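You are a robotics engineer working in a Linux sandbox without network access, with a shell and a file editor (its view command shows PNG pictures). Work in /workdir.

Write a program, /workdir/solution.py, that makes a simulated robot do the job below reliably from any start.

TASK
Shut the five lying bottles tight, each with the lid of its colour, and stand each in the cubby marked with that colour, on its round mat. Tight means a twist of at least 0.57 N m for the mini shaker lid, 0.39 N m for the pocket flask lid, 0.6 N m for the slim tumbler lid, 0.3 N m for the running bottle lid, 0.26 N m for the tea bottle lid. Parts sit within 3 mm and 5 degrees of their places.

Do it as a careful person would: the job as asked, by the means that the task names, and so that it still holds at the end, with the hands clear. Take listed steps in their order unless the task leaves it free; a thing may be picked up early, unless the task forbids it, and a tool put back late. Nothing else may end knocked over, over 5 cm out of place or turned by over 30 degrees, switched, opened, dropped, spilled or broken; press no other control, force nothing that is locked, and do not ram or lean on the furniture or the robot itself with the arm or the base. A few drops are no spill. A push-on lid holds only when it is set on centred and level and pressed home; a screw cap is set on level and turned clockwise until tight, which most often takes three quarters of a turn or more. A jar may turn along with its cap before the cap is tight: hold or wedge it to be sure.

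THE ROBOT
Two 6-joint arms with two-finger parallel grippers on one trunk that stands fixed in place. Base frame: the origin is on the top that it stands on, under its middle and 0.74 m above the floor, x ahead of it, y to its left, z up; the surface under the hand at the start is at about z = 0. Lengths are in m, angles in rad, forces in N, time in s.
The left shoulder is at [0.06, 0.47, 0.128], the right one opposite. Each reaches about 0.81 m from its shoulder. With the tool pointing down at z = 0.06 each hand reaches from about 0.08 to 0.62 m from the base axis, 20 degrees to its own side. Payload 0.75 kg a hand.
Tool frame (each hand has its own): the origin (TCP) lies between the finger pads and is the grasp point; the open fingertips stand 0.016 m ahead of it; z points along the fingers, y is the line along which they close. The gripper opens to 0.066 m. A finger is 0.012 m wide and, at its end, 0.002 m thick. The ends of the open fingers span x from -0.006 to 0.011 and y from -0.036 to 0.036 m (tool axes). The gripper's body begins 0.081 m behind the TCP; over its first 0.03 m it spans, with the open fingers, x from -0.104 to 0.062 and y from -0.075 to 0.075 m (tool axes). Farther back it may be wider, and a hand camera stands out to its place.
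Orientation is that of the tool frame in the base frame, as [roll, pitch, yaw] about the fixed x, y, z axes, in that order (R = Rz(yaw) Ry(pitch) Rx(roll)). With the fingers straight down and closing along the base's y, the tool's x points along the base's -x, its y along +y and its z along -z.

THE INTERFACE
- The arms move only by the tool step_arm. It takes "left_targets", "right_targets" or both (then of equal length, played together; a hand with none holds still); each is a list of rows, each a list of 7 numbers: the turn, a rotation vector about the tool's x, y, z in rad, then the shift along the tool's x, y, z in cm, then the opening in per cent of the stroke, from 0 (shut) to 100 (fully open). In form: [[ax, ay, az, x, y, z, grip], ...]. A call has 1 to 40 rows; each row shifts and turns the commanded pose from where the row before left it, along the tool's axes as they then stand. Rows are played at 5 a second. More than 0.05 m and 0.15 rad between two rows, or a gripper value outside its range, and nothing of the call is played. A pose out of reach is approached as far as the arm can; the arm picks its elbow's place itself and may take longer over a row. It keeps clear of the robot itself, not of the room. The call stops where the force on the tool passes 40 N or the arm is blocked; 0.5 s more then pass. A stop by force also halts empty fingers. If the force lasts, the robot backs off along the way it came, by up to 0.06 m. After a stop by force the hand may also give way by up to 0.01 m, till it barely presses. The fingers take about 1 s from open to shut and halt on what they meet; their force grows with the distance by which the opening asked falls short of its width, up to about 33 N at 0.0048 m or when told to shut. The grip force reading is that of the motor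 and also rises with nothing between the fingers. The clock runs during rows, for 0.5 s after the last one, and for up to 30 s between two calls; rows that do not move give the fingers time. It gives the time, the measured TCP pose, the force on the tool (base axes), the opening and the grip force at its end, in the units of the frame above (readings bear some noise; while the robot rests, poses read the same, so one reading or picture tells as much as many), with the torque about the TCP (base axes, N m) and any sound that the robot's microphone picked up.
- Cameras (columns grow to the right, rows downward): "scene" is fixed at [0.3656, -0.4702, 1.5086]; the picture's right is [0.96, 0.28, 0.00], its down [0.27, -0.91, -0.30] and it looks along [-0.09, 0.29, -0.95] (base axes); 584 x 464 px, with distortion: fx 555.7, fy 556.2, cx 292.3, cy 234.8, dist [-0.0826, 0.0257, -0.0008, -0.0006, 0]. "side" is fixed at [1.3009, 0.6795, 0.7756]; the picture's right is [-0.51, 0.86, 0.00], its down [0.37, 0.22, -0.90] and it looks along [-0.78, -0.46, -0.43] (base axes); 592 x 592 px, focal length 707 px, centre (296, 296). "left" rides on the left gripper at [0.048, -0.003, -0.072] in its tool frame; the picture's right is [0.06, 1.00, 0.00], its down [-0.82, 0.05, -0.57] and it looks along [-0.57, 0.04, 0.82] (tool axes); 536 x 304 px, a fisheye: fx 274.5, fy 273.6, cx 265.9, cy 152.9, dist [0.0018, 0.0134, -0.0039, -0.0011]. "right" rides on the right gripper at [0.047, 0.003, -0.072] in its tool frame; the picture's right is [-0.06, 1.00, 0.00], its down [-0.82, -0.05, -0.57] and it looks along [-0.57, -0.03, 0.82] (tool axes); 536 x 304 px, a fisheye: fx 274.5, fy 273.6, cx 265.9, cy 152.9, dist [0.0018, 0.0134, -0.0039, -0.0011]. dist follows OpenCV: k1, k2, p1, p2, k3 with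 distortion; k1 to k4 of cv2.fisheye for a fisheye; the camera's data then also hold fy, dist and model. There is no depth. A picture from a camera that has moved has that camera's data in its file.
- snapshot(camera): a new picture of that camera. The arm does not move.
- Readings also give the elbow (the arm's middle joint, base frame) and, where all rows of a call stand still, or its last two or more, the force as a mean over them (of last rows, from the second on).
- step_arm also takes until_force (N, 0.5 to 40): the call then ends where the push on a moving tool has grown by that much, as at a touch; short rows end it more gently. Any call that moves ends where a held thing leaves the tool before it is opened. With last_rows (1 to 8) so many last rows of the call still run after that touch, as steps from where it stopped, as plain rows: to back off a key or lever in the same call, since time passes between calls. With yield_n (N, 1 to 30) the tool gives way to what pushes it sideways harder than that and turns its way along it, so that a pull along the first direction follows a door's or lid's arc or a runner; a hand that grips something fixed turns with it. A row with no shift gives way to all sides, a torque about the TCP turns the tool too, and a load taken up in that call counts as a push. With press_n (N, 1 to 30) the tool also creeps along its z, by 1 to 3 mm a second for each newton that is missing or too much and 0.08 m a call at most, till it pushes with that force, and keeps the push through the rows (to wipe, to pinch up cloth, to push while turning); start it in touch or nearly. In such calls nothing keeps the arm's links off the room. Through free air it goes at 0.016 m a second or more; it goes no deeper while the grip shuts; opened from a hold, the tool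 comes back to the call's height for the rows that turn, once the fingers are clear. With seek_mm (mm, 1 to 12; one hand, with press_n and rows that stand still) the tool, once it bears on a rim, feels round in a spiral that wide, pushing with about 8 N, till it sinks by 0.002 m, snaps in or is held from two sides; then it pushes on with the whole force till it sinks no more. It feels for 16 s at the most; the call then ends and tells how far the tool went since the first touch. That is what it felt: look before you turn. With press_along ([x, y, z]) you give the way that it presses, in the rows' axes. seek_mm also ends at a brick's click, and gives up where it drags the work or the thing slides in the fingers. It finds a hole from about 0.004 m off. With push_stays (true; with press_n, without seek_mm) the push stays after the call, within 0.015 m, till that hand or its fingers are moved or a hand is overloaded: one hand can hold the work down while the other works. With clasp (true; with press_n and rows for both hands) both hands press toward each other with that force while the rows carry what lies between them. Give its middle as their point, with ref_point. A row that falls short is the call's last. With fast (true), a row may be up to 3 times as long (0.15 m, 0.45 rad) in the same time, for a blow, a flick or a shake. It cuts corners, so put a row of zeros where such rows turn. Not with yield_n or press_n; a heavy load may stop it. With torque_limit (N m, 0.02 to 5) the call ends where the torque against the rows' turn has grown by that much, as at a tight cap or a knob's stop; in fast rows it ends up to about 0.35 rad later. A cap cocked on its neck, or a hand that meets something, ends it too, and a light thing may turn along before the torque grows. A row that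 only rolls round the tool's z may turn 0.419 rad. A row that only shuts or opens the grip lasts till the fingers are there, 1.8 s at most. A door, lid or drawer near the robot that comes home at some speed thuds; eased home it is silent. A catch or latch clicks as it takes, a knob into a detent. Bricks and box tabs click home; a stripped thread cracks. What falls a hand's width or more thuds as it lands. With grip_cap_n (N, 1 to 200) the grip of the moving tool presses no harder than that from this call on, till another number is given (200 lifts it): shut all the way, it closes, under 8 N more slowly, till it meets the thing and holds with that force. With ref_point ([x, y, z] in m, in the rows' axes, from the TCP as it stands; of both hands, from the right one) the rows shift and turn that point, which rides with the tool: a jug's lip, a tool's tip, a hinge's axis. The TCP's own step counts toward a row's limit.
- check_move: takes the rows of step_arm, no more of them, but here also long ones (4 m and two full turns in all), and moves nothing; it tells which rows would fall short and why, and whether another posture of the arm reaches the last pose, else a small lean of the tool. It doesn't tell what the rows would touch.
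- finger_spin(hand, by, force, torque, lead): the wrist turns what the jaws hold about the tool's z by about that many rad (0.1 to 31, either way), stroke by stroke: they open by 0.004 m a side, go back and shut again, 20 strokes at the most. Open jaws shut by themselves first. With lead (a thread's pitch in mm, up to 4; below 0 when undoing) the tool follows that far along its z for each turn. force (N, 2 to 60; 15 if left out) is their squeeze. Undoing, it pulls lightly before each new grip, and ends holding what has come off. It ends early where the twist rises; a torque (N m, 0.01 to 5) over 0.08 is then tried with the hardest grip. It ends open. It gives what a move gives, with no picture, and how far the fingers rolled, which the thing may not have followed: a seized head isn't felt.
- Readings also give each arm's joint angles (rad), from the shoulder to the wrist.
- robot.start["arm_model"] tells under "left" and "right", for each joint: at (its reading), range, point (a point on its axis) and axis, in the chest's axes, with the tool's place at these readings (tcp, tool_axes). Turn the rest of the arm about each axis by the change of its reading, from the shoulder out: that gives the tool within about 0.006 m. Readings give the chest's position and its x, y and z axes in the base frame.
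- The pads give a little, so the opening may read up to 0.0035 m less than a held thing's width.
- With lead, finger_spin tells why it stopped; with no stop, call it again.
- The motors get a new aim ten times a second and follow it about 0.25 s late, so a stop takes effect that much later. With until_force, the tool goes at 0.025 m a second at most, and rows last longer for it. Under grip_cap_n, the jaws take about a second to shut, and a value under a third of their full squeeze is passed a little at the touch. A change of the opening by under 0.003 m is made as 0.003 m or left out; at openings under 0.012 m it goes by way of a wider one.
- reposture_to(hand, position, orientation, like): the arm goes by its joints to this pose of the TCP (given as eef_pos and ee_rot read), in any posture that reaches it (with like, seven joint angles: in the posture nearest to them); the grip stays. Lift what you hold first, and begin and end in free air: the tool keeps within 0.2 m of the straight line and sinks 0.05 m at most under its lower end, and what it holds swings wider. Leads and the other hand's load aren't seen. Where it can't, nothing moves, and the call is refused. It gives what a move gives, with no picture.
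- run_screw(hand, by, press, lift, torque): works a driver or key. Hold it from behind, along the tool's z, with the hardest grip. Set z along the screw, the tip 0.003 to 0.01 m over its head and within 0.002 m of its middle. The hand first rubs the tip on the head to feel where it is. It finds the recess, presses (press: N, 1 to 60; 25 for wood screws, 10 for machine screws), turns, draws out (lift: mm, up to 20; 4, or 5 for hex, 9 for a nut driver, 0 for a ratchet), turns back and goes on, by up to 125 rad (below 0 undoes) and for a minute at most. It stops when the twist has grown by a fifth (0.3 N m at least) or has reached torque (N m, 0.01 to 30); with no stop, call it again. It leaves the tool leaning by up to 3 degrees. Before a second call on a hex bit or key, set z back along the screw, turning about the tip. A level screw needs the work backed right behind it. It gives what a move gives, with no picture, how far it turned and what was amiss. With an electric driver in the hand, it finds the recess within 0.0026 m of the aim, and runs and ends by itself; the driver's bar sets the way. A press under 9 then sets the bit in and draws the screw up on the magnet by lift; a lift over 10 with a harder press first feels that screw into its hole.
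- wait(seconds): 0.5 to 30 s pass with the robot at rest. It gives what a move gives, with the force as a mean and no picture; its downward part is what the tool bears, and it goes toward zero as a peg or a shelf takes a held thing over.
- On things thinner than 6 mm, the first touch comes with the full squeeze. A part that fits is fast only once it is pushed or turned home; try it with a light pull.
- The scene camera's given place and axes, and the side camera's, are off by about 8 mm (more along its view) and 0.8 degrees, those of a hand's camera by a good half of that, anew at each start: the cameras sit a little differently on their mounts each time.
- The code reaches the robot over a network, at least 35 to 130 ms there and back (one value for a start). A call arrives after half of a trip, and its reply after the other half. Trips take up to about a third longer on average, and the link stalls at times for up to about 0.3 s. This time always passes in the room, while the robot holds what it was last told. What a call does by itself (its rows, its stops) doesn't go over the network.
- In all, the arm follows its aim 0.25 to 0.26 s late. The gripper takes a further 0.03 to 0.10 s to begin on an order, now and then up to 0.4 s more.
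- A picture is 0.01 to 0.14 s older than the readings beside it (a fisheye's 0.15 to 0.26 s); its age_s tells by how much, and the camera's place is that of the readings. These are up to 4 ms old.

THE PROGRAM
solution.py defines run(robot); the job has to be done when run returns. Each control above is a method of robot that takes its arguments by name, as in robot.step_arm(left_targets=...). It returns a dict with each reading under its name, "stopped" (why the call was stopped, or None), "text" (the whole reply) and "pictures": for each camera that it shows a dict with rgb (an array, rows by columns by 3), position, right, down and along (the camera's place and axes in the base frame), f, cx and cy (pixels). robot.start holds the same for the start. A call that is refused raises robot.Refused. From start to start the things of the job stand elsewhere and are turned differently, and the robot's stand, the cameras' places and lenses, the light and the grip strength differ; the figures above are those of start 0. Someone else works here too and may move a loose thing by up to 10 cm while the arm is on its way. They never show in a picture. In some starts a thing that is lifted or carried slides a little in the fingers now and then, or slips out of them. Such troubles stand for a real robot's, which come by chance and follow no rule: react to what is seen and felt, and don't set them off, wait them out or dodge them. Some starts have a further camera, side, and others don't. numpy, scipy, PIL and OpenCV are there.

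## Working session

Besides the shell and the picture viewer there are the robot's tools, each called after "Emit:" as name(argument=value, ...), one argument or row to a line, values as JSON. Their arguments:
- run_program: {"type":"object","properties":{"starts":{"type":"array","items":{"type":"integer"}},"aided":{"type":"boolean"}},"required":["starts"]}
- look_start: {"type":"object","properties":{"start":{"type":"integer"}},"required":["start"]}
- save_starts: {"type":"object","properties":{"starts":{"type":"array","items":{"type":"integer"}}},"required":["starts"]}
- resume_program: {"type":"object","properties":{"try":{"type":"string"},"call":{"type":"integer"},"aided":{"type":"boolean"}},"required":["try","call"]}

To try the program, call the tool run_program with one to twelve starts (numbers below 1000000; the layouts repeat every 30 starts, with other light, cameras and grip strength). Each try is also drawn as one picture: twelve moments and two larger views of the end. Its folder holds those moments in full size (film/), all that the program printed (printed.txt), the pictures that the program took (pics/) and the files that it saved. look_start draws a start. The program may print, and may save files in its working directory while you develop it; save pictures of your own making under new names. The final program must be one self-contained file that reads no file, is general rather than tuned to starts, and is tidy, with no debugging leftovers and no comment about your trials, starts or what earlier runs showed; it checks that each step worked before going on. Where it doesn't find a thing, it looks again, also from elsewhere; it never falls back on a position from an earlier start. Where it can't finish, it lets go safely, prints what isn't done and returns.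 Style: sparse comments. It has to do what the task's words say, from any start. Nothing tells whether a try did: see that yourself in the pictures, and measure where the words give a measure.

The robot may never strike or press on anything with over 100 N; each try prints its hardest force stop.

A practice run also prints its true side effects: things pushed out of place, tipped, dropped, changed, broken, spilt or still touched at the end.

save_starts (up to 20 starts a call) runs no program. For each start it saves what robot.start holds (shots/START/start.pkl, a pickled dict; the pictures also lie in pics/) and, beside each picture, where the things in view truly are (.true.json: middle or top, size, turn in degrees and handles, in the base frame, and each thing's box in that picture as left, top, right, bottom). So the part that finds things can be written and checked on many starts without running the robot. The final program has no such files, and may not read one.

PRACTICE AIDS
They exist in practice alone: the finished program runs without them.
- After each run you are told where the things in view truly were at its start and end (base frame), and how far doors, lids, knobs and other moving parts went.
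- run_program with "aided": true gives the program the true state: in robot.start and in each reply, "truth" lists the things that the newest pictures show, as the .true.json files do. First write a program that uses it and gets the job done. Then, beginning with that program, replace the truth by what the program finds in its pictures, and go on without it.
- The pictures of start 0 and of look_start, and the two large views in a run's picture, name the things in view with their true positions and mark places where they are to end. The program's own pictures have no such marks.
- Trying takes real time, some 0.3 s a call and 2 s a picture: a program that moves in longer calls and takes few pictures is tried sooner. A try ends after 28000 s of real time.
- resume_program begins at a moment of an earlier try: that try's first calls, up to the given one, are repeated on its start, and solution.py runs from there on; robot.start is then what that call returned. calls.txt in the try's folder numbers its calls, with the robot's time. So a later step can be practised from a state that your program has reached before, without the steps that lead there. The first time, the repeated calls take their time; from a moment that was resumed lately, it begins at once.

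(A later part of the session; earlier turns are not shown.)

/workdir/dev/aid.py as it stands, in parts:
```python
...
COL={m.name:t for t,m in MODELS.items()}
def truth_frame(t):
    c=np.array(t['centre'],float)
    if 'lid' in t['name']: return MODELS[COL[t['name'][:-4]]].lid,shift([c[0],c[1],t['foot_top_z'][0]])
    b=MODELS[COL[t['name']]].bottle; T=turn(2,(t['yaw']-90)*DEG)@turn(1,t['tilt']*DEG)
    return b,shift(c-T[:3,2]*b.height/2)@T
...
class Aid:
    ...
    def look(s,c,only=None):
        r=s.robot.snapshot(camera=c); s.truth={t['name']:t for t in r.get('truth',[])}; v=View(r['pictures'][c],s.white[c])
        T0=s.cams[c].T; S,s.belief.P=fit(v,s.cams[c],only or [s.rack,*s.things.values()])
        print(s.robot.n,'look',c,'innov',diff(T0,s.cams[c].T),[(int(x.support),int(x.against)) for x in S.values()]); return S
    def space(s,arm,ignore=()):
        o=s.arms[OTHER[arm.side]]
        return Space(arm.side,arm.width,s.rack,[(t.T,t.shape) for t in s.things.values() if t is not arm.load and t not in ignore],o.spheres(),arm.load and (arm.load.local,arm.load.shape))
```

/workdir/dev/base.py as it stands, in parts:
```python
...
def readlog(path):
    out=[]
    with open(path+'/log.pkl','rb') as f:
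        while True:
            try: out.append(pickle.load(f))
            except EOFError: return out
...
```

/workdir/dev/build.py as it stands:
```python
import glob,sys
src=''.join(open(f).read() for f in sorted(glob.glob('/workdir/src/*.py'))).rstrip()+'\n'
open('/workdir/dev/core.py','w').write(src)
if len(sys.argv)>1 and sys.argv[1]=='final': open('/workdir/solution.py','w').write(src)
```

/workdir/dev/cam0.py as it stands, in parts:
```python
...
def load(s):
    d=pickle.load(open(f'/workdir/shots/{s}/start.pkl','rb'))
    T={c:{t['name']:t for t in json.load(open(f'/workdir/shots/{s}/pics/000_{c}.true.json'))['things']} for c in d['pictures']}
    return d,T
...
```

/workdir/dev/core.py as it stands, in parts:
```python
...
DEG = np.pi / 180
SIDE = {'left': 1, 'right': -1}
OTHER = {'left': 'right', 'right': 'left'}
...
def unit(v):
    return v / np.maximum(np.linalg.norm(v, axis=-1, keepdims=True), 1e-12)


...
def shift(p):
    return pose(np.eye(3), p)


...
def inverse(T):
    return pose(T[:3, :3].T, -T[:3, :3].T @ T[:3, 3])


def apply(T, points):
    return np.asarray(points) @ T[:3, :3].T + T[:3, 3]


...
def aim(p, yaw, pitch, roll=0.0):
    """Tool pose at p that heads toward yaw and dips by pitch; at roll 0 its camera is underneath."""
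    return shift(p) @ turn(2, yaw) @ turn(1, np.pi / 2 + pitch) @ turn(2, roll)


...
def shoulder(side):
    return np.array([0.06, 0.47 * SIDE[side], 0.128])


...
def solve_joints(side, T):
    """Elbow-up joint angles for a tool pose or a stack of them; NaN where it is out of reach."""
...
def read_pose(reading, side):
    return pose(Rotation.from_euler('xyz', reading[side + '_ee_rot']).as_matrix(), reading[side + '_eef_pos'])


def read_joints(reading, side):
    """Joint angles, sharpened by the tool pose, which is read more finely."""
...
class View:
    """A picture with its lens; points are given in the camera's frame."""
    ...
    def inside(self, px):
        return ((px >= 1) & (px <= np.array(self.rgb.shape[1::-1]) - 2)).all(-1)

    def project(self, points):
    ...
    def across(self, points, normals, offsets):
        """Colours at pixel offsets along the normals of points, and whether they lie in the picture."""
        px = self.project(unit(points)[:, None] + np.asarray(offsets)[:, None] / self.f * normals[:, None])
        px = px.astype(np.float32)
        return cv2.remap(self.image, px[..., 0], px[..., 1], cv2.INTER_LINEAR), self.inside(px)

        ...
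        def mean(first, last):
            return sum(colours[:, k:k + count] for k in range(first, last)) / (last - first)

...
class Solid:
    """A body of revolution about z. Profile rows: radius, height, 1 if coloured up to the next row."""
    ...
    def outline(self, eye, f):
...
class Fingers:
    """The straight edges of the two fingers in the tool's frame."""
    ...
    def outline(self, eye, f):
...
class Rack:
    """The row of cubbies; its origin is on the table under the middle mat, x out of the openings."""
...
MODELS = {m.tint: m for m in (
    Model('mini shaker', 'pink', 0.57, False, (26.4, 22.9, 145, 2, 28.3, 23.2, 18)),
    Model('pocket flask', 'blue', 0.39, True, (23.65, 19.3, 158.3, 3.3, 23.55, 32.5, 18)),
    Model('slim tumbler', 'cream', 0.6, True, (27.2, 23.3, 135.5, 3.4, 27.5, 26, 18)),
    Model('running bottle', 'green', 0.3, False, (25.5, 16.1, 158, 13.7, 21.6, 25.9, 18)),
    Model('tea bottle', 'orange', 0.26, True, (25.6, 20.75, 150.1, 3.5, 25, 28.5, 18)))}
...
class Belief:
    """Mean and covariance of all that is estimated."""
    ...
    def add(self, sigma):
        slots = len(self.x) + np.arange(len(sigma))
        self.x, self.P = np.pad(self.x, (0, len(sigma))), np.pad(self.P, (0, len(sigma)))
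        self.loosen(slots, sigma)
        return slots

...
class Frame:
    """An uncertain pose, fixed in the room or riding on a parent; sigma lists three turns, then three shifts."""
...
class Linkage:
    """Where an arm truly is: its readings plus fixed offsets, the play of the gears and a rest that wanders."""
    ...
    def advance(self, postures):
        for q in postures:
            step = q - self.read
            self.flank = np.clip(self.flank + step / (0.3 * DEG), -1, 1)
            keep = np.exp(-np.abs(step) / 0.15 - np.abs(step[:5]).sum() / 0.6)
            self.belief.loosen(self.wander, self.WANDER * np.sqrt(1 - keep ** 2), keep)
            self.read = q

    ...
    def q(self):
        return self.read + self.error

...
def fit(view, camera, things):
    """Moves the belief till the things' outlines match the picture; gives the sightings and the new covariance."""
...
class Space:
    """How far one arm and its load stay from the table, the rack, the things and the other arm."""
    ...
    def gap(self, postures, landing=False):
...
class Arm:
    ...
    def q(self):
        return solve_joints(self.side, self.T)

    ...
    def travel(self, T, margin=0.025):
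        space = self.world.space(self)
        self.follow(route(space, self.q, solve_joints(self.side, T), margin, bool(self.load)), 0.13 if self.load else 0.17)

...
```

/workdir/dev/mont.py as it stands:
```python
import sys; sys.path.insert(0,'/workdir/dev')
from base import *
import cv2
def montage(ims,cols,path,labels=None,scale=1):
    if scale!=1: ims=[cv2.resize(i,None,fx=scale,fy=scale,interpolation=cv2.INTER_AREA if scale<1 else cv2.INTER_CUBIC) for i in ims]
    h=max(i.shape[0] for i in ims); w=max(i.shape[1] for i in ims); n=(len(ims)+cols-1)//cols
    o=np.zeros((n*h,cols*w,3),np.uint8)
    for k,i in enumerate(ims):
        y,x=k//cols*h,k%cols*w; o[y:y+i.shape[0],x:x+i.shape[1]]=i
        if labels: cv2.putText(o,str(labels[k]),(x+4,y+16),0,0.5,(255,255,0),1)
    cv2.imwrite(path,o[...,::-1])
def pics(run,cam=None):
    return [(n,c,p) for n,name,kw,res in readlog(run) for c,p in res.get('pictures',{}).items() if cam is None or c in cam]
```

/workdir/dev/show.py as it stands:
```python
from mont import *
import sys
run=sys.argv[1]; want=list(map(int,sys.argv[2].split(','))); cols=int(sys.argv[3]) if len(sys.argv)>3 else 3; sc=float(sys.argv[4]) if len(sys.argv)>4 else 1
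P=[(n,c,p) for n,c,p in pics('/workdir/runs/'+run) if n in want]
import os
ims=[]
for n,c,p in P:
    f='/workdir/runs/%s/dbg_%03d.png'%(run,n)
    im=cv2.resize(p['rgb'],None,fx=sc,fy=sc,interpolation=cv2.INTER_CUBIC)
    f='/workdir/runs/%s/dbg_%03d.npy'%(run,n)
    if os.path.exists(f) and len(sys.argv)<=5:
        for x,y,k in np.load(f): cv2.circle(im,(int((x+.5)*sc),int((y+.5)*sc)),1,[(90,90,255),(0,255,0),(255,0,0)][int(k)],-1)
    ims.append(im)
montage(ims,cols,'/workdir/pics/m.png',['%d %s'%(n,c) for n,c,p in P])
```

View /workdir/pics/m.png

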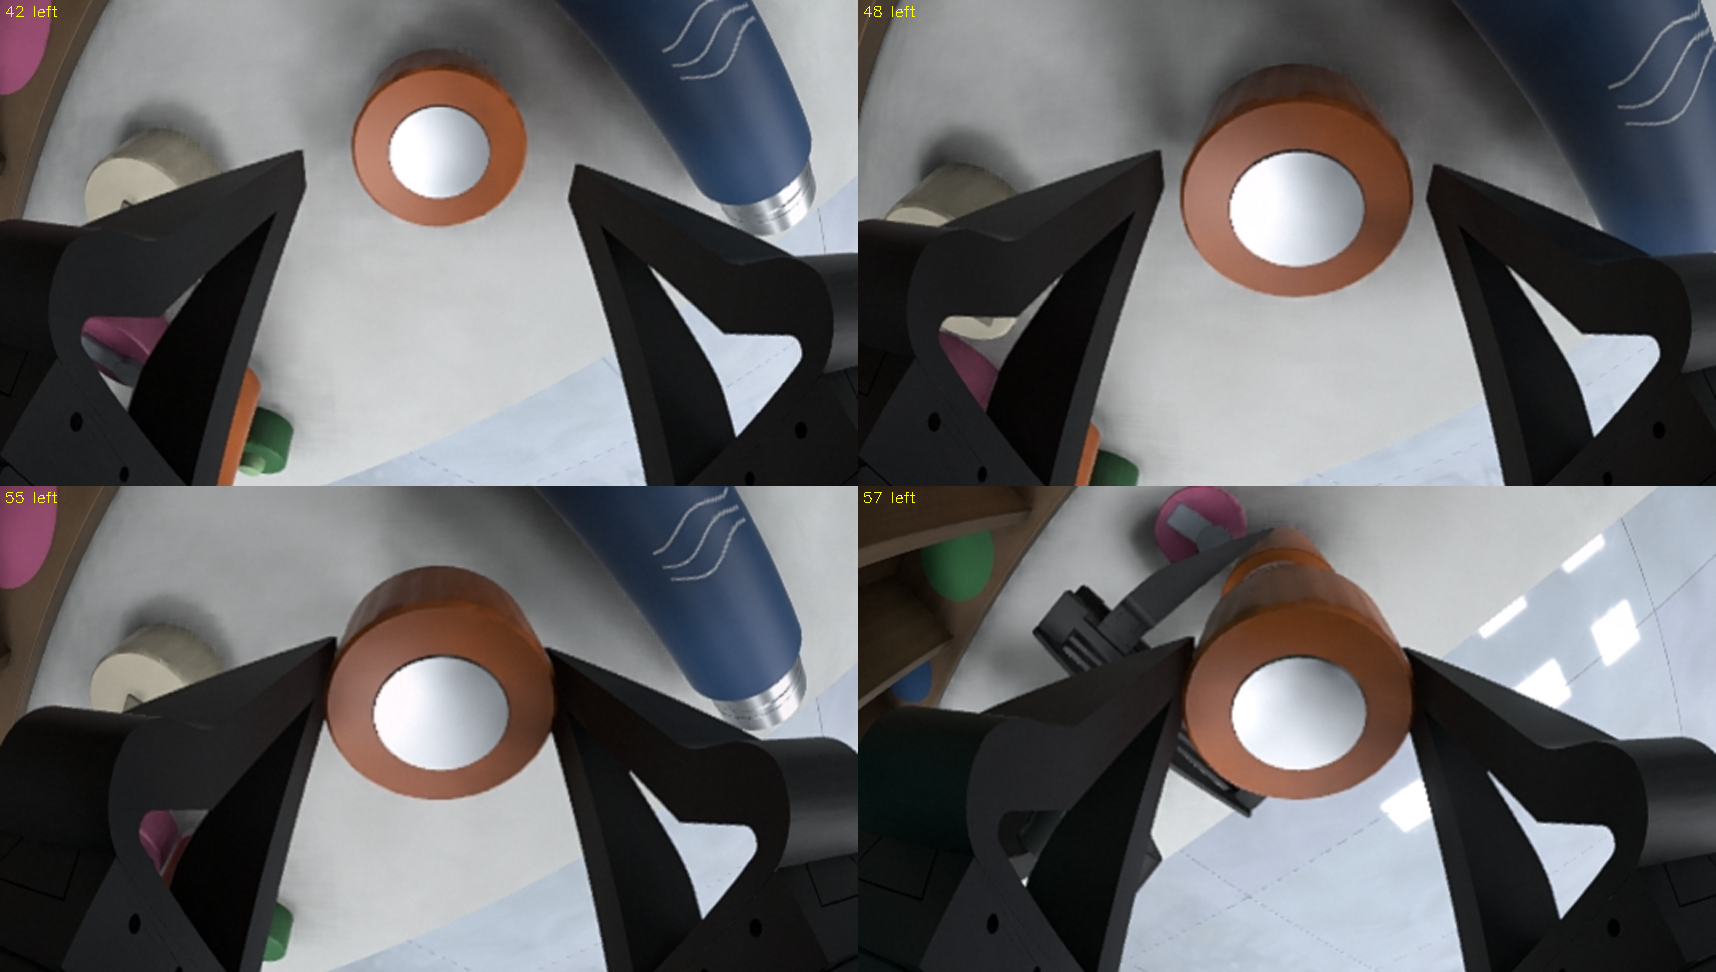

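```bash
cd /workdir/dev; cat > t9.py <<'E'
from aid import *
class R:
    def __init__(s,x,y): s.T=shift([x,y,0]); s.shape=Rack(['blue','green','orange','pink','cream'])
xs=np.arange(.32,.49,.03); ys=np.arange(0,.33,.03)
for rx,ry in ((.214,.05),(.214,0),(.164,.05),(.164,0)):
  for side in (['left','right'] if ry else ['left']):
    s=SIDE[side]; sp=Space(side,.064,R(rx,ry),[]); hp=Space(OTHER[side],.055,R(rx,ry),[])
    print('rack',rx,ry,'S',side,' y:',ys)
    for x in xs:
        row=[];row2=[]
        for y in ys*s:
            T=np.array([aim([x,y,z],a,np.pi/2) for z in (.15,.2) for a in np.arange(8)*np.pi/4+.1]); q=solve_joints(side,T); q[:,5]=q[:,5].clip(-3,3)
            g=sp.gap(q).min(); row.append('%4d%s'%(max(g*1000,-99),'*' if not q[:,2].min()>.6 else ' '))
            T=np.array([aim([x,y,.1],s*a*DEG,5*DEG) for a in range(40,150,5)]); q=solve_joints(OTHER[side],T); g=np.where(q[:,2]>.6,hp.gap(q),-1); row2.append('%4d'%max(g.max()*1000,-99))
        print('%.2f'%x,''.join(row),'|',''.join(row2))
E
python3 t9.py
```

```text
rack 0.214 0.05 S left  y: [0.   0.03 0.06 0.09 0.12 0.15 0.18 0.21 0.24 0.27 0.3  0.33]
0.32   -5*  -5   -5   -5   -5   -5   -5   -5   -5   -5   -5   -5  |   21  12   6  -2 -11 -18 -21 -22 -25 -29 -99 -99
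0.35  -99*  10   10   10   10   10   10   10   10   10   10   10  |   24  19   8   1  -7 -17 -21 -22 -23 -99 -99 -99
0.38  -99* -99*  22   25   25   25   25   25   25   25   25   25  |   30  20  13   3  -8 -16 -20 -22 -27 -99 -99 -99
0.41  -99* -99*  -6*  24   41   51   51   51   51   51   51   51  |   31  23  14   3  -4 -14 -21 -22 -99 -99 -99 -99
0.44  -99* -99* -99*  -5*  23   40   53   64   73   79   79   79  |   34  25  13   5  -5 -16 -22 -25 -99 -99 -99 -99
0.47  -99* -99* -99* -99*  -8*  21   38   50   60   69   75   81  |   34  22  13   4  -7 -20 -24 -99 -99 -99 -99 -99
rack 0.214 0.05 S right  y: [0.   0.03 0.06 0.09 0.12 0.15 0.18 0.21 0.24 0.27 0.3  0.33]
0.32   -5*  -5   -5   -5   -5   -5   -5   -5   -5   -5    0   10  |   16  11   3  -2 -13 -18 -21 -22 -25 -29 -99 -99
0.35  -99*  10   10   10   10   10   10   10   10   10   16   16  |   20  11   6  -3  -9 -17 -21 -22 -23 -99 -99 -99
0.38  -99* -99*  25   25   25   25   25   25   25   25   31   39  |   20  14   5  -1  -9 -17 -20 -26 -27 -99 -99 -99
0.41  -99* -99*  22*  51   51   51   51   51   51   51   55   66  |   20  15   6  -1 -12 -15 -21 -29 -99 -99 -99 -99
0.44  -99* -99* -99*  29*  75   79   79   79   79   79   82   93  |   20  12   5  -3 -14 -16 -25 -25 -99 -99 -99 -99
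0.47  -99* -99* -99* -99*  23*  73  102  108  108  108  111  120  |   18   9   1  -7 -15 -20 -24 -99 -99 -99 -99 -99
rack 0.214 0 S left  y: [0.   0.03 0.06 0.09 0.12 0.15 0.18 0.21 0.24 0.27 0.3  0.33]
0.32   -5*  -5   -5   -5   -5   -5   -5   -5   -5   -5   -5   -3  |   21  12   6  -2 -11 -18 -18 -22 -26 -29 -99 -99
0.35  -99*  10   10   10   10   10   10   10   10   10   10   10  |   24  19   8   1  -7 -17 -18 -20 -29 -99 -99 -99
0.38  -99* -99*  25   25   25   25   25   25   25   25   25   25  |   29  20  13   3  -8 -16 -20 -26 -27 -99 -99 -99
0.41  -99* -99*  18*  51   51   51   51   51   51   51   51   51  |   31  23  14   3  -4 -14 -20 -25 -99 -99 -99 -99
0.44  -99* -99* -99*  28*  60   79   79   79   79   79   79   79  |   31  25  13   5  -5 -16 -26 -29 -99 -99 -99 -99
0.47  -99* -99* -99* -99*  22*  61   79   93  102  108  108  109  |   32  22  13   4  -7 -20 -27 -99 -99 -99 -99 -99
rack 0.164 0.05 S left  y: [0.   0.03 0.06 0.09 0.12 0.15 0.18 0.21 0.24 0.27 0.3  0.33]
0.32  -24*   4   18   18   18   18   18   18   18   18   18   18  |   43  43  38  28  16   4  -8 -21 -25 -31 -99 -99
0.35  -99*  -8   13   28   39   42   42   42   42   42   42   42  |   43  43  40  30  19   6  -6 -22 -23 -99 -99 -99
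0.38  -99* -99*   1   19   32   42   51   59   66   70   70   70  |   43  43  43  32  19   5  -8 -20 -25 -99 -99 -99
0.41  -99* -99* -17*   8   24   34   43   51   58   64   69   74  |   43  43  43  31  19   6  -8 -21 -99 -99 -99 -99
0.44  -99* -99* -99*  -9*  12   27   36   44   51   57   62   66  |   43  43  42  32  22  10  -5 -25 -99 -99 -99 -99
0.47  -99* -99* -99* -99*  -8*  15   29   38   45   50   56   60  |   43  43  43  39  21  10  -7 -99 -99 -99 -99 -99
rack 0.164 0.05 S right  y: [0.   0.03 0.06 0.09 0.12 0.15 0.18 0.21 0.24 0.27 0.3  0.33]
0.32   18*  18   18   18   18   18   18   18   18   18   25   30  |   22  14   6   0 -10 -18 -22 -24 -25 -30 -99 -99
0.35  -99*  42   42   42   42   42   42   42   42   42   47   57  |   21  14   6  -2 -12 -21 -21 -25 -29 -99 -99 -99
0.38  -99* -99*  66   70   70   70   70   70   70   70   73   85  |   20  12   3  -5 -15 -18 -23 -27 -30 -99 -99 -99
0.41  -99* -99*  24*  72   99   99   99   99   99   99  101  111  |   17   9   0  -8 -19 -25 -25 -28 -99 -99 -99 -99
0.44  -99* -99* -99*  35*  75  103  123  128  128  128  130  133  |   14   6  -2 -12 -20 -28 -24 -30 -99 -99 -99 -99
0.47  -99* -99* -99* -99*  39*  76  103  124  133  133  133  133  |   11   3  -5 -13 -22 -28 -23 -99 -99 -99 -99 -99
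rack 0.164 0 S left  y: [0.   0.03 0.06 0.09 0.12 0.15 0.18 0.21 0.24 0.27 0.3  0.33]
0.32   12*  18   18   18   18   18   18   18   18   18   18   18  |   43  43  37  28  16   4  -8 -22 -25 -31 -99 -99
0.35  -99*  32   42   42   42   42   42   42   42   42   42   42  |   43  43  40  29  19   6  -6 -20 -30 -99 -99 -99
0.38  -99* -99*  44   64   70   70   70   70   70   70   70   70  |   43  43  40  31  19   5  -8 -26 -30 -99 -99 -99
0.41  -99* -99*  18*  52   70   82   92   99   99   99   99   99  |   43  43  41  30  17   2 -13 -31 -99 -99 -99 -99
0.44  -99* -99* -99*  28*  57   73   84   93   99  105  110  114  |   43  43  39  27  14  -2 -21 -29 -99 -99 -99 -99
0.47  -99* -99* -99* -99*  31*  60   75   86   94  100  105  109  |   43  43  35  22   7 -10 -24 -99 -99 -99 -99 -99
```

```bash
cd /workdir
cat > solution.py <<'E'
import sys; sys.path.insert(0,'/workdir/dev')
from ex1 import *
def run(robot):
    w=Aid(robot,.164,0)
    for h in SIDE:
        a=w.arms[h]; s=SIDE[h]
        for T in (aim([.38,.15*s,.25],-30*s*DEG,90*DEG),aim([.40,.35*s,.25],0,105*DEG)):
            a.travel(T); w.look(h)
    for tint,h in (('orange','left'),('cream','left'),('pink','left'),('green','right'),('blue','right')):
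        m=MODELS[tint]; lid=w.things[m.name+' lid']; a=w.arms[h]; p=lid.T[:3,3]; d=p-shoulder(h); hd=np.arctan2(d[1],d[0]); top=p+Z*m.lid.height
        if tint=='green': w.arms['left'].travel(aim([.35,.4,.3],0,np.pi/2))
        Ts=[aim(top,hd,80*DEG)@shift(-Z*.07),aim(top,hd,80*DEG)@shift(-Z*.03),aim(top,hd,80*DEG)@shift(-Z*.012),aim(top,hd,80*DEG,1.5)@shift(-Z*.02),
            aim(top+Z*.02,hd,70*DEG,np.pi*.9)@shift(-Z*.02),aim(top+Z*.035,hd,55*DEG)@shift(-Z*.02),aim(top+Z*.015,hd,50*DEG)@shift(-Z*.0-X*.03)]
        for T in Ts:
            g=w.space(a).gap(solve_joints(h,T)[None])[0]
            if g<.004: print(tint,'skip',g); continue
            try: a.travel(T,.01); w.look(h)
            except Trouble as e: print(e)
        a.travel(shift(Z*.1)@Ts[0],.01)
E
python3 dev/build.py; python3 -c "
import json
for t in json.load(open('shots/6/pics/000_scene.true.json'))['things']: print(t['name'],t['centre'])"
```

```text
mini shaker [0.353, -0.421, 0.028]
pocket flask [0.336, 0.293, 0.024]
slim tumbler [0.313, -0.191, 0.027]
running bottle [0.32, 0.434, 0.027]
tea bottle [0.317, -0.298, 0.026]
mini shaker lid [0.4, 0.034, 0.015]
pocket flask lid [0.35, -0.115, 0.016]
slim tumbler lid [0.323, 0.141, 0.014]
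running bottle lid [0.265, -0.011, 0.018]
tea bottle lid [0.339, 0.222, 0.014]
```

Emit:
run_program(
  starts=[6],
  aided=true,
)

```text
start 6: the program ran to its end; ended at 147 s after 64 calls; force stops 0; side effects: none; picture: runs/011_start6/film.png
truly, at the start (base frame, m): mini shaker middle [0.353, -0.421, 0.028], turned 88.0 degrees; pocket flask middle [0.336, 0.293, 0.024], turned 94.0 degrees; slim tumbler middle [0.313, -0.191, 0.027], turned 87.0 degrees; running bottle middle [0.32, 0.434, 0.027], turned 78.0 degrees; tea bottle middle [0.317, -0.298, 0.026], turned 92.0 degrees; mini shaker lid middle [0.4, 0.034, 0.015], turned 91.0 degrees; pocket flask lid middle [0.35, -0.115, 0.016], turned 96.0 degrees; slim tumbler lid middle [0.323, 0.141, 0.014], turned 84.0 degrees; running bottle lid middle [0.265, -0.011, 0.018], turned 75.0 degrees; tea bottle lid middle [0.339, 0.222, 0.014], turned 93.0 degrees
truly, at the end (base frame, m): mini shaker middle [0.353, -0.421, 0.028], turned 88.0 degrees; pocket flask middle [0.336, 0.293, 0.024], turned 94.0 degrees; slim tumbler middle [0.313, -0.191, 0.027], turned 87.0 degrees; running bottle middle [0.32, 0.434, 0.027], turned 78.0 degrees; tea bottle middle [0.317, -0.298, 0.026], turned 92.0 degrees; mini shaker lid middle [0.4, 0.034, 0.015], turned 91.0 degrees; pocket flask lid middle [0.35, -0.115, 0.016], turned 96.0 degrees; slim tumbler lid middle [0.323, 0.141, 0.014], turned 84.0 degrees; running bottle lid middle [0.265, -0.011, 0.018], turned 75.0 degrees; tea bottle lid middle [0.339, 0.222, 0.014], turned 93.0 degrees
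  0.11] [(21, 0), (14, 6), (6, 0), (16, 3), (7, 0), (45, 0), (21, 0), (59, 0), (1, 0), (21, 0)]
23 look left innov [ 0.11  0.34  1.02 -0.01  0.04 -0.09] [(18, 7), (0, 1), (6, 1), (0, 0), (52, 0), (21, 2), (71, 5), (0, 0), (18, 2)]
cream skip 0.001157205638383064
cream skip 0.0023994169637228816
26 look left innov [-0.83  0.63  1.14 -0.14 -0.08 -0.16] [(31, 0), (5, 1), (64, 2), (41, 0), (6, 1)]
29 look left innov [-1.25 -0.85  0.86 -0.25  0.02 -0.15] [(24, 14), (9, 6), (8, 0), (1, 1), (48, 0), (15, 2), (47, 3), (19, 0), (15, 0)]
cream skip -1.0
32 look left innov [ 0.04  0.07  2.63 -0.05 -0.07  0.01] [(4, 0), (4, 0), (6, 0), (56, 3), (0, 0), (22, 0)]
34 look left innov [ 0.96 -1.41  3.17 -0.39 -0.42 -0.08] [(5, 0), (7, 1), (2, 0), (77, 1), (3, 0), (11, 0)]
pink skip 0.0003863918457816121
pink skip 0.0015451652025315734
36 look left innov [-0.04 -0.94  2.02 -0.09  0.11  0.  ] [(11, 0), (0, 0), (7, 1), (80, 0), (37, 3), (24, 0), (12, 0), (1, 0)]
38 look left innov [-0.64 -0.57  1.13 -0.01 -0.11 -0.21] [(0, 1), (2, 1), (2, 1), (51, 0), (8, 0)]
40 look left innov [-0.56 -0.48  1.95 -0.21  0.04  0.07] [(0, 0), (0, 0), (0, 0), (33, 0), (23, 0)]
44 look right innov [ 1.52 -2.65 -0.72 -0.24  0.09  0.08] [(23, 2), (23, 7), (15, 9), (26, 0), (23, 1), (38, 2), (47, 1), (12, 2)]
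46 look right innov [ 0.53 -0.36 -0.09 -0.05 -0.02  0.32] [(20, 3), (9, 3), (7, 0), (24, 0), (6, 2), (42, 3), (55, 9), (13, 1)]
48 look right innov [ 0.48 -0.2   0.15  0.02 -0.03  0.02] [(15, 0), (4, 0), (26, 0), (2, 2), (40, 4), (59, 10), (3, 0)]
50 look right innov [-1.46 -0.59  0.06 -0.06  0.01  0.02] [(8, 0), (1, 0), (0, 0), (28, 0), (15, 0), (32, 3), (52, 9)]
green skip -0.012174252380415106
green skip -0.019966108758073028
green skip -1.0
53 look right innov [ 2.85 -1.43 -0.27 -0.01 -0.02 -0.48] [(31, 3), (20, 1), (16, 0), (10, 3), (41, 0), (42, 3), (0, 0), (27, 0), (0, 0)]
55 look right innov [ 0.98 -0.2  -0.3  -0.03  0.01 -0.03] [(8, 1), (11, 1), (29, 0), (5, 1), (43, 0), (21, 3), (7, 1), (20, 0), (0, 0)]
57 look right innov [ 0.48  0.2  -0.01  0.07  0.01 -0.06] [(0, 2), (9, 1), (37, 0), (0, 1), (45, 1), (2, 0), (9, 0), (11, 1), (0, 0)]
59 look right innov [ 0.32  0.   -0.3  -0.1   0.13  0.02] [(0, 0), (38, 0), (4, 0), (24, 0), (44, 4)]
61 look right innov [ 0.59  0.66 -0.11  0.06  0.02 -0.03] [(19, 0), (63, 0), (9, 0), (60, 0), (34, 0)]
63 look right innov [ 0.98  0.45 -0.35  0.11  0.08 -0.19] [(25, 6), (0, 0), (25, 0), (0, 0), (37, 0), (11, 1), (0, 0), (38, 0), (0, 0)]
blue skip -1.0
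```

```bash
cd /workdir/dev; python3 - <<'E'
from mont import *
P=pics('/workdir/runs/011_start6'); P=[p for p in P if p[0]>8]
print([p[0] for p in P])
montage([p['rgb'][20:290,130:400] for n,c,p in P],7,'/workdir/pics/m.png',[n for n,c,p in P])
E
```

```text
[10, 12, 14, 16, 18, 21, 23, 26, 29, 32, 34, 36, 38, 40, 44, 46, 48, 50, 53, 55, 57, 59, 61, 63]
```

View /workdir/pics/m.png

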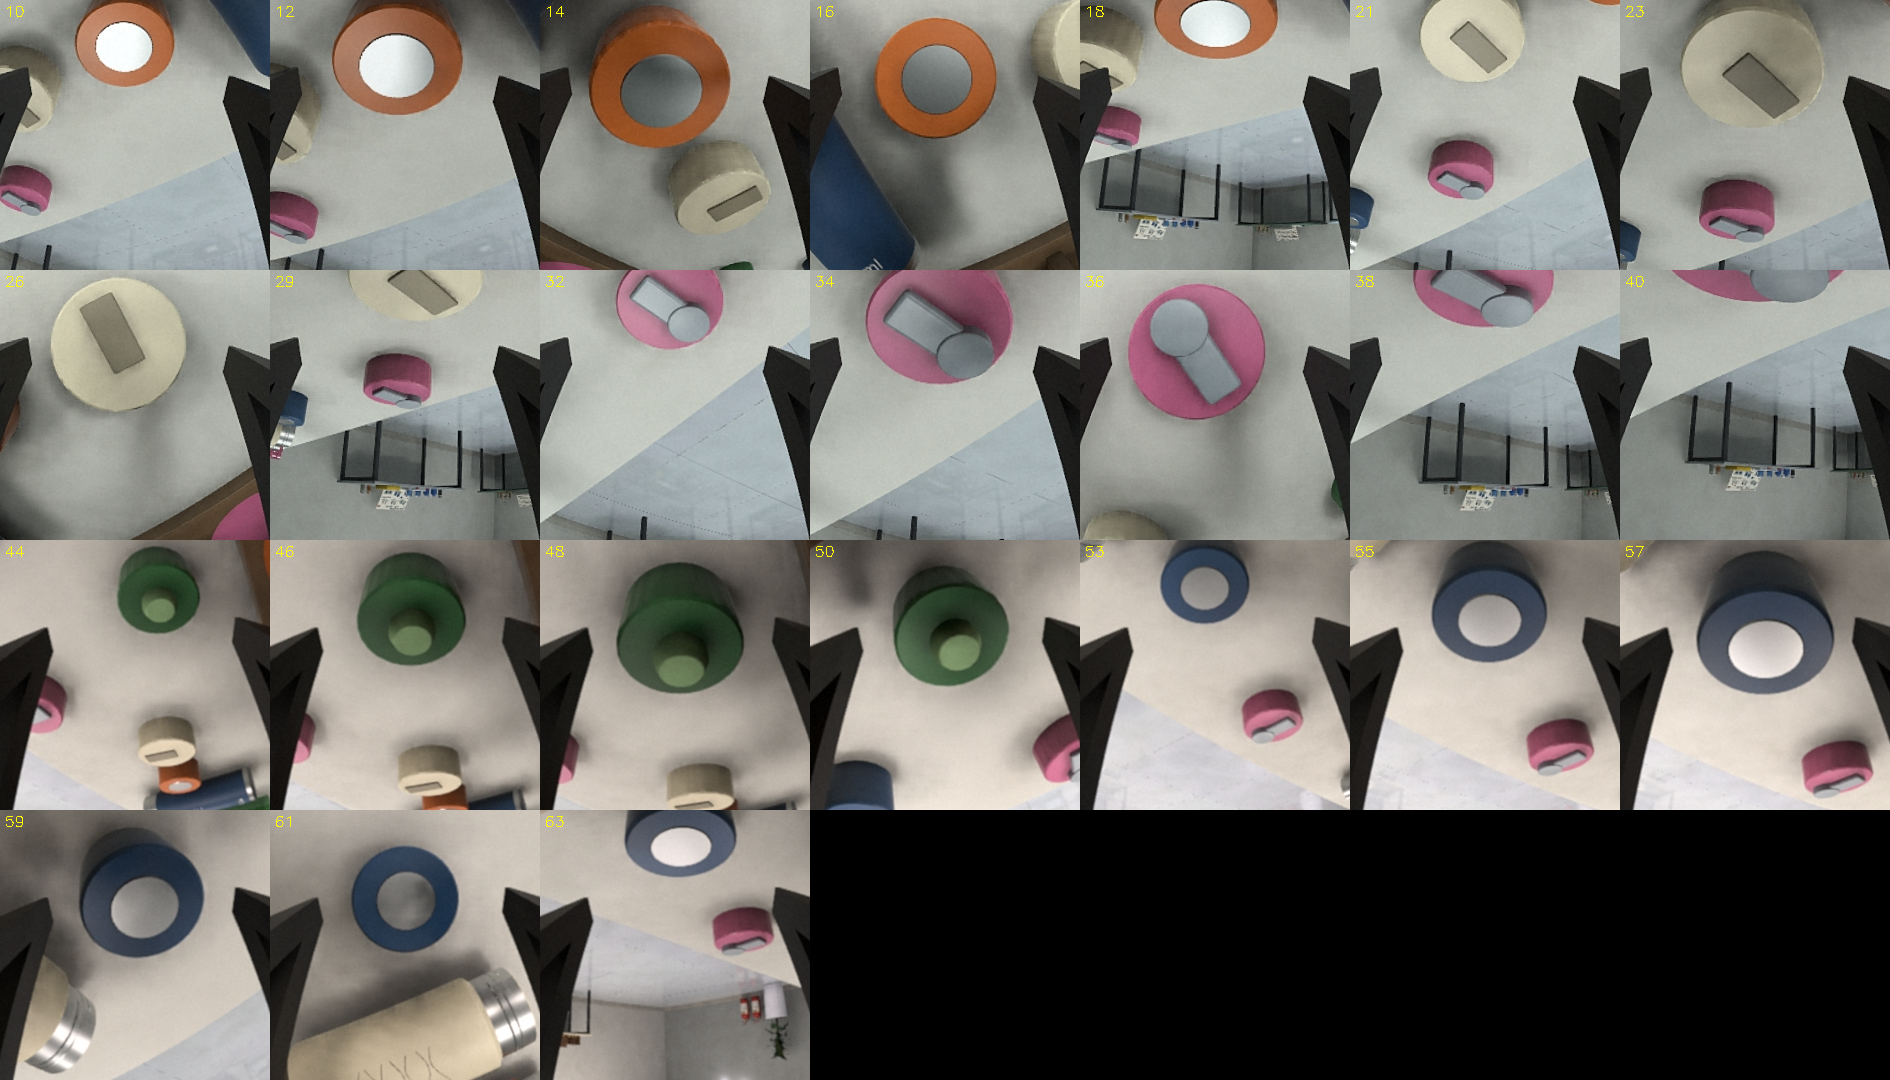

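```bash
cd /workdir/dev; cat t2.py | head -50; grep -n "class Model" -A28 ../src/20_vision.py | head -5
```

```text
from core import *
from base import readlog
import time,sys
np.set_printoptions(precision=2,suppress=True,linewidth=200)
COL={m.name:t for t,m in MODELS.items()}
def truth_frame(t):
    c=np.array(t['centre'],float)
    if 'lid' in t['name']: return MODELS[COL[t['name'][:-4]]].lid,shift([c[0],c[1],t['foot_top_z'][0]])
    b=MODELS[COL[t['name']]].bottle; T=turn(2,(t['yaw']-90)*DEG)@turn(1,t['tilt']*DEG)
    return b,shift(c-T[:3,2]*b.height/2)@T
def cmd_paths(L):
    for n,name,kw,res in L: yield n,name,kw,res
def replay(run,tight=True,verbose=True):
    L=readlog(run); st=L[0][3]; B=Belief(); arms={h:Linkage(B,h,st) for h in SIDE}; cams={}; white={}; tools={}
    things=[]
    for t in st['truth']:
        sh,T=truth_frame(t); s=.0003 if tight else .01; things.append(Frame(B,T,[0,0,s*15*('lid' not in t['name']),s,s,0],shape=sh))
    rack=Frame(B,shift([RX,RY,0]),[0,0,.01,.005,.005,0],shape=Rack(['blue','green','orange','pink','cream'])); things.append(rack)
    out=[]
    for n,name,kw,res in L:
        if 'clock' in res:
            for h in SIDE: arms[h].advance([read_joints(res,h)]); arms[h].width=res[h+'_width']
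        for c,p in res.get('pictures',{}).items():
            if n and c not in SIDE: continue
            v=View(p,white.get(c)); white[c]=v.white
            if c not in cams:
                if c in SIDE:
                    tools[c]=Frame(B,np.eye(4),[0,0,0,.003,.003,.003],arms[c],Fingers(st[c+'_width']))
                    cams[c]=Frame(B,inverse(read_pose(st,c))@v.stated,[.3*DEG]*3+[.005]*3,tools[c]); S,B.P=fit(v,cams[c],[tools[c]])
                else: cams[c]=Frame(B,v.stated,[.6*DEG]*3+[.008]*3)
            T0=(tools[c] if c in SIDE else cams[c]).T; t=time.time(); S,B.P=fit(v,cams[c],things); T1=(tools[c] if c in SIDE else cams[c]).T
            if verbose: print(n,c,'innov',(T1-T0)[:3,3]*1000,rotvec(T1[:3,:3]@T0[:3,:3].T)/DEG,'sup',[(int(s.support),int(s.against)) for s in S.values()],round(time.time()-t,2))
    for h in SIDE: print(h,'off',B.x[arms[h].offset]/DEG,'play',B.x[arms[h].play]/DEG,'tool',B.x[tools[h].slots][3:]*1000)
    print(rack.T[:3,3]*1000,[(B.x[t.slots][3:5]*1000).round(1).tolist() for t in things])
    return B,arms,cams,tools,things,L
RX,RY=.164,0
if __name__=='__main__': replay('/workdir/runs/005_start6',False)
257:class Model:
258-    """Sizes of one bottle and its lid, given in mm, and the twist that shuts it."""
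259-    NECK, FOOT = 0.0206, 0.0078
260-
261-    def __init__(self, name, tint, twist, steel, sizes):
```

```bash
cd /workdir/dev; cat > shp.py <<'E'
"""EKF replay with shape parameters in the state"""
import core
from core import *
from base import readlog
from aid import truth_frame, COL, diff
import sys
class Par(Solid):
    def __init__(s,B,tint,fn,p0,sig):
        s.B,s.fn,s.p0=B,fn,np.array(p0,float); s.slots=B.add(np.array(sig,float)); s.tint=tint; s.refresh()
    @property
    def p(s): return s.p0+s.B.x[s.slots]
    def rows(s,p): return np.array(s.fn(*p),float)*[.001,.001,1]
    def refresh(s): Solid.__init__(s,s.tint,s.rows(s.p))
    def deriv(s,pts):
        P=s.profile[:,:2]; q=np.c_[np.hypot(pts[:,0],pts[:,1]),pts[:,2]]; a=P[:-1]; d=P[1:]-a
        t=(((q[:,None]-a)*d).sum(-1)/np.maximum((d*d).sum(-1),1e-12)).clip(0,1); i=np.linalg.norm(a+t[...,None]*d-q[:,None],axis=-1).argmin(1); t=t[range(len(q)),i][:,None]
        out=[]
        for e in np.eye(len(s.p0)):
            D=(s.rows(s.p+e)-s.profile)[:,:2]; D=D[i]*(1-t)+D[i+1]*t
            out.append(np.c_[unit(pts[:,:2])*D[:,:1],D[:,1]])
        return np.stack(out,-1)
Base=Sighting
class S2(Base):
    def __init__(s,view,camera,thing,reach=None):
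        sh=thing.shape
        if isinstance(sh,Par): sh.refresh()
        Base.__init__(s,view,camera,thing,reach); s.par=isinstance(sh,Par) and s.count
        if s.par:
            M=inverse(camera.T)@thing.T; pts=sh.outline(inverse(M)[:3,3],view.f)[0][1]; pts=pts[view.inside(view.project(apply(M,pts)))]
            pull=s.A[:,3:]@thing.T[:3,:3]; s.A=np.c_[s.A,np.einsum('ni,nik->nk',pull,sh.deriv(pts))]
            E=np.zeros((len(sh.slots),s.J.shape[1])); E[range(len(E)),sh.slots]=1; s.J=np.r_[s.J,E]
    def information(s,change,scale):
        k=s.A.shape[1]; MIS=np.r_[s.MISFIT,np.zeros(k-6)]
        weight=s.sure/(1+((s.miss-s.A@(s.J@change))/scale)**2)/max(s.NOISE,scale/2)**2
        A=np.c_[s.A,s.miss]; swell=weight@A
        N=A.T@(weight[:,None]*A)-np.outer(swell,swell)/(weight.sum()+s.SWELL**-2)
        N=np.linalg.solve(np.eye(k)+N[:k,:k]*MIS**2,N[:k])
        return s.J.T@N[:,:k]@s.J,s.J.T@N[:,k]
core.Sighting=S2
def lid_disc(rb,rt,h,c,rd,t): return [(0,0,1),(rb,0,1),(rt,h-c,1),(rt-c,h,1),(rd,h,0),(rd,h+t,0),(0,h+t,0)]
def lid_plain(rb,rt,h,c): return [(0,0,1),(rb,0,1),(rt,h-c,1),(rt-c,h,1),(0,h,1)]
def lid_noz(rb,rt,h,c,rd,t): return [(0,0,1),(rb,0,1),(rt,h-c,1),(rt-c,h,1),(rd,h,1),(rd,h+t,1),(0,h+t,1)]
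LIDS={'orange':(lid_disc,[25,25,27,.8,14,1]),'blue':(lid_disc,[23.5,23.5,31,.8,13,1]),'cream':(lid_plain,[27.5,27.5,25.5,.8]),'pink':(lid_plain,[28.2,28.2,23,.8]),'green':(lid_noz,[21.6,21.6,26,.8,7.5,9])}
def replay(run,rx,ry,last=999,save=True):
    L=readlog(run); st=L[0][3]; B=Belief(); arms={h:Linkage(B,h,st) for h in SIDE}; cams={}; white={}; tools={}; things=[]; pars={}
    for t in st['truth']:
        sh,T=truth_frame(t)
        if 'lid' in t['name']: fn,p=LIDS[sh.tint]; sh=pars[sh.tint]=Par(B,sh.tint,fn,p,[.4,.4,1,.2,1,.5][:len(p)])
        things.append(Frame(B,T,[0,0,.005*('lid' not in t['name']),.0003,.0003,0],shape=sh))
    rack=Frame(B,shift([rx,ry,0]),[0,0,.001,.0005,.0005,0],shape=Rack(['blue','green','orange','pink','cream'])); things.append(rack)
    for n,name,kw,res in L:
        if n>last: break
        if 'clock' in res:
            for h in SIDE: arms[h].advance([read_joints(res,h)]); arms[h].width=res[h+'_width']
        for c,p in res.get('pictures',{}).items():
            v=View(p,white.get(c)); white[c]=v.white
            if c not in cams:
                if c in SIDE:
                    tools[c]=Frame(B,np.eye(4),[0,0,0,.002,.002,.002],arms[c],Fingers(st[c+'_width']))
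                    cams[c]=Frame(B,inverse(read_pose(st,c))@v.stated,[.3*DEG]*3+[.005]*3,tools[c]); S,B.P=fit(v,cams[c],[tools[c]])
                else: cams[c]=Frame(B,v.stated,[.6*DEG]*3+[.008]*3)
            S,B.P=fit(v,cams[c],things)
            if save and S: np.save(run+'/dbg_%03d.npy'%n,np.vstack([np.c_[s.pixels,np.where(s.sure<.3,0,1+(np.abs(s.miss)>1))] for s in S.values()]))
    for t,p in pars.items(): print(t,p.p,'+-',np.sqrt(np.diag(B.P)[p.slots]))
    for h in SIDE: print(h,'off',B.x[arms[h].offset]/DEG,'play',B.x[arms[h].play]/DEG,'tool',B.x[tools[h].slots][3:]*1000,'cam',B.x[cams[h].slots][3:]*1000)
if __name__=='__main__':
    replay('/workdir/runs/011_start6',.164,0); replay('/workdir/runs/005_start6',.164,0,save=False); replay('/workdir/runs/010_start0',.214,.05,8,False)
E
time python3 shp.py; python3 show.py 011_start6 14,23,34,48,57,59 3 1.2
```

```text
pink [28.09 28.21 23.46  1.1 ] +- [0.07 0.06 0.14 0.14]
blue [23.38 23.71 31.95  1.34 12.41  1.04] +- [0.09 0.06 0.11 0.11 0.06 0.14]
cream [27.69 27.34 25.39  0.84] +- [0.07 0.05 0.15 0.15]
green [21.74 21.57 25.55  0.82  7.5   9.  ] +- [0.07 0.05 0.18 0.17 1.   0.5 ]
orange [24.26 25.26 27.91  0.88 13.94  1.19] +- [0.11 0.06 0.16 0.12 0.06 0.17]
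left off [-0.58  0.68 -0.93  0.24  2.13 -2.52] play [ 0.1   0.05  0.04  0.01  0.02 -0.08] tool [-0.2  -0.09 -1.77] cam [-6.13  2.51  7.6 ]
right off [-0.19  0.93 -0.9  -1.02  1.82  3.97] play [ 0.08  0.01  0.01 -0.04  0.02  0.01] tool [-0.12  0.07 -2.18] cam [-0.8  -1.85  1.89]
pink [28.15 28.2  23.12  0.82] +- [0.08 0.08 0.22 0.19]
blue [23.13 23.61 31.73  1.19 12.56  1.02] +- [0.08 0.07 0.13 0.12 0.07 0.19]
cream [27.58 27.13 25.61  0.76] +- [0.07 0.07 0.2  0.18]
green [21.63 21.45 25.65  0.82  7.48  8.99] +- [0.08 0.08 0.22 0.19 1.   0.5 ]
orange [24.77 25.02 28.36  1.01 14.09  0.25] +- [0.08 0.07 0.12 0.12 0.07 0.18]
left off [-0.46  0.86 -1.09  0.01  2.3  -2.2 ] play [ 0.15  0.03 -0.    0.01  0.01  0.04] tool [-0.4  -0.03 -2.72] cam [-6.19  2.4   7.55]
right off [ 0.11  0.93 -1.05 -1.03  1.88  4.29] play [ 0.1   0.04 -0.03 -0.04 -0.02  0.09] tool [ 0.03  0.28 -2.65] cam [-0.78 -1.88  1.89]
pink [28.23 28.3  22.65  0.82] +- [0.19 0.19 0.38 0.2 ]
blue [23.3  23.57 31.47  0.91 12.45  0.95] +- [0.21 0.2  0.27 0.18 0.19 0.36]
cream [27.93 27.12 25.53  0.8 ] +- [0.22 0.22 0.41 0.2 ]
green [21.49 21.64 25.96  0.81  7.5   9.  ] +- [0.2  0.21 0.39 0.2  1.   0.5 ]
orange [24.8  25.12 27.29  0.86 13.98  0.92] +- [0.21 0.2  0.35 0.19 0.2  0.41]
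left off [-1.22  0.04 -0.16  2.88  1.03 -2.58] play [0.12 0.03 0.02 0.06 0.02 0.03] tool [-1.28  2.13 -1.14] cam [ 0.35 -3.57 -6.74]
right off [ 0.71  0.01  0.03 -2.07 -0.57  0.25] play [ 0.21  0.03 -0.03  0.07  0.03  0.06] tool [ 1.72  0.83 -0.3 ] cam [ 4.83  0.13 -5.56]
real	0m19.218s
user	0m37.541s
sys	0m0.179s
```

View /workdir/pics/m.png

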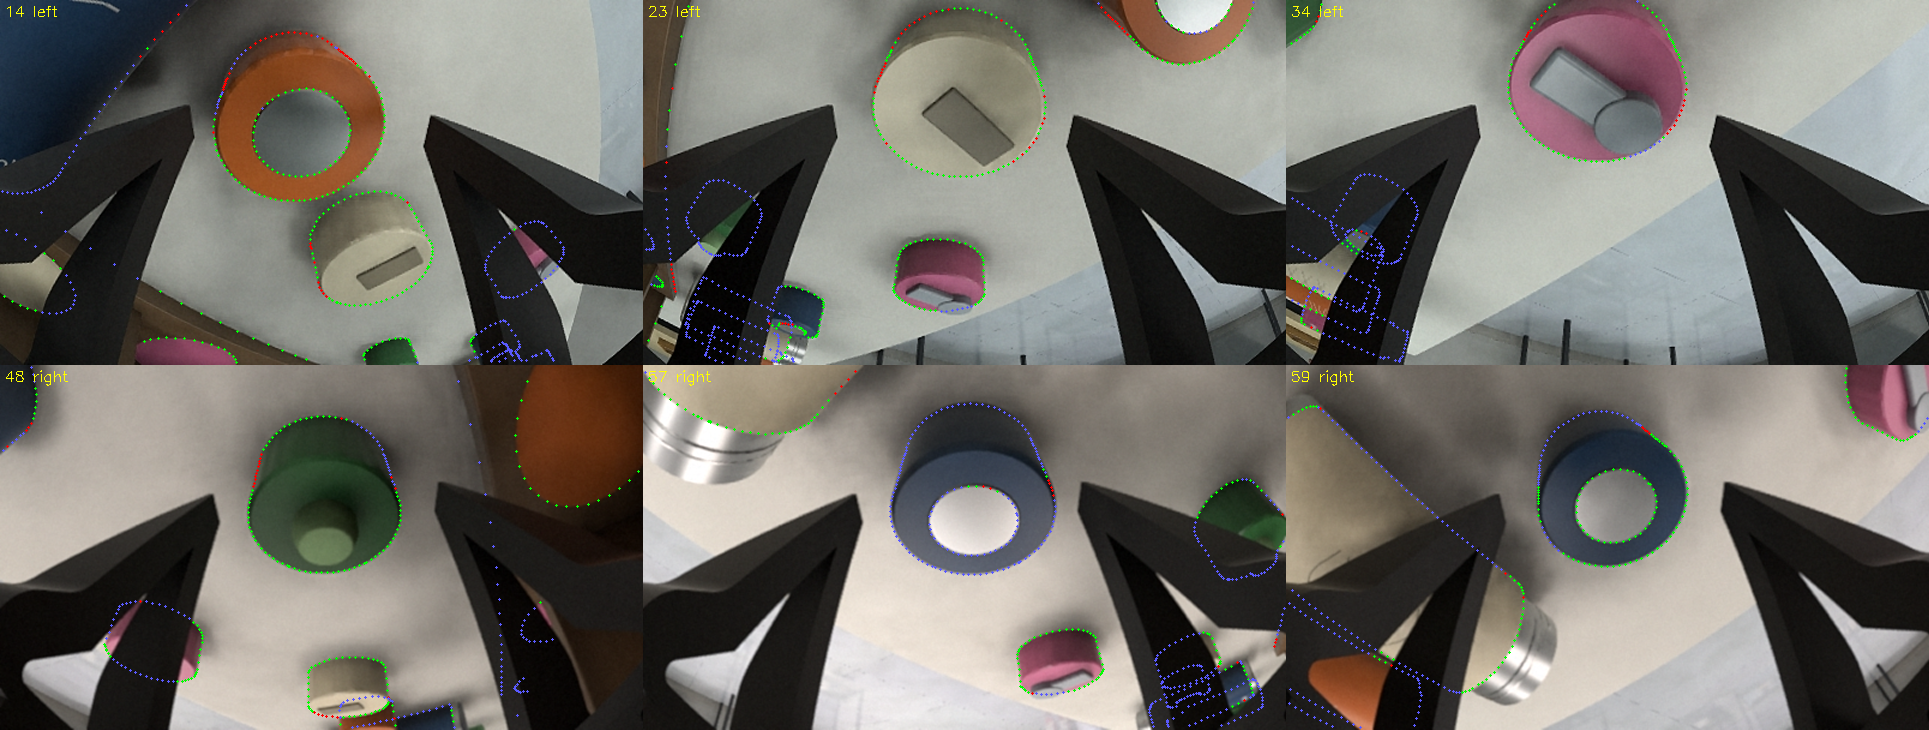

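```bash
cd /workdir/dev; cat > est.py <<'E'
# gather colour profiles across fitted outlines (for tuning the edge finder)
from shp import *
import pickle
rec=[]
orig=core.fit
def fit2(v,cam,things):
    S,P=orig(v,cam,things)
    for t,s in S.items():
        if not isinstance(t.shape,Solid): continue
        M=inverse(cam.T)@t.T; _,p,n=t.shape.outline(inverse(M)[:3,3],v.f)[0]; p,n=apply(M,p),n@M[:3,:3].T
        k=v.inside(v.project(p)); p,n=p[k],n[k]; col,seen=v.across(p,n,np.arange(-10,10.1,.5))
        rec.append((t.shape.tint,t.shape.height<.05,v.fisheye,np.linalg.norm(p,axis=1),col,seen,s.miss,s.sure))
    return S,P
import shp; shp.fit=fit2
replay('/workdir/runs/011_start6',.164,0,save=False); replay('/workdir/runs/005_start6',.164,0,save=False); replay('/workdir/runs/010_start0',.214,.05,16,False)
pickle.dump(rec,open('prof.pkl','wb'))
E
python3 est.py >/dev/null; python3 - <<'E'
import pickle,numpy as np
from core import *
import matplotlib; matplotlib.use('Agg'); import matplotlib.pyplot as plt
rec=pickle.load(open('prof.pkl','rb'))
fig,ax=plt.subplots(2,5,figsize=(19,8))
for j,t in enumerate(['blue','green','orange','pink','cream']):
    R=[r for r in rec if r[0]==t and r[2]]
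    col=np.vstack([r[4] for r in R]); d=np.concatenate([r[3] for r in R]); sure=np.concatenate([r[7] for r in R]); seen=np.vstack([r[5] for r in R]).all(1)
    k=(d<.2)&seen; c=col[k,13:17].mean(1); o=col[k,24:28].mean(1)
    for x,row in ((c,0),(o,1)):
        l=np.log(x+.03); a=l[:,0]-l[:,1]; b=(l[:,0]+l[:,1])/2-l[:,2]
        ax[row,j].scatter(a,b,c=np.where(sure[k]>.3,'g','r'),s=3); ax[row,j].grid(); ax[row,j].set_title(t+(' inner',' outer')[row]); ax[row,j].axis('equal')
plt.tight_layout(); plt.savefig('/workdir/pics/m.png',dpi=80)
E
```

```text
Traceback (most recent call last):
  File "<stdin>", line 3, in <module>
ModuleNotFoundError: No module named 'matplotlib'
```

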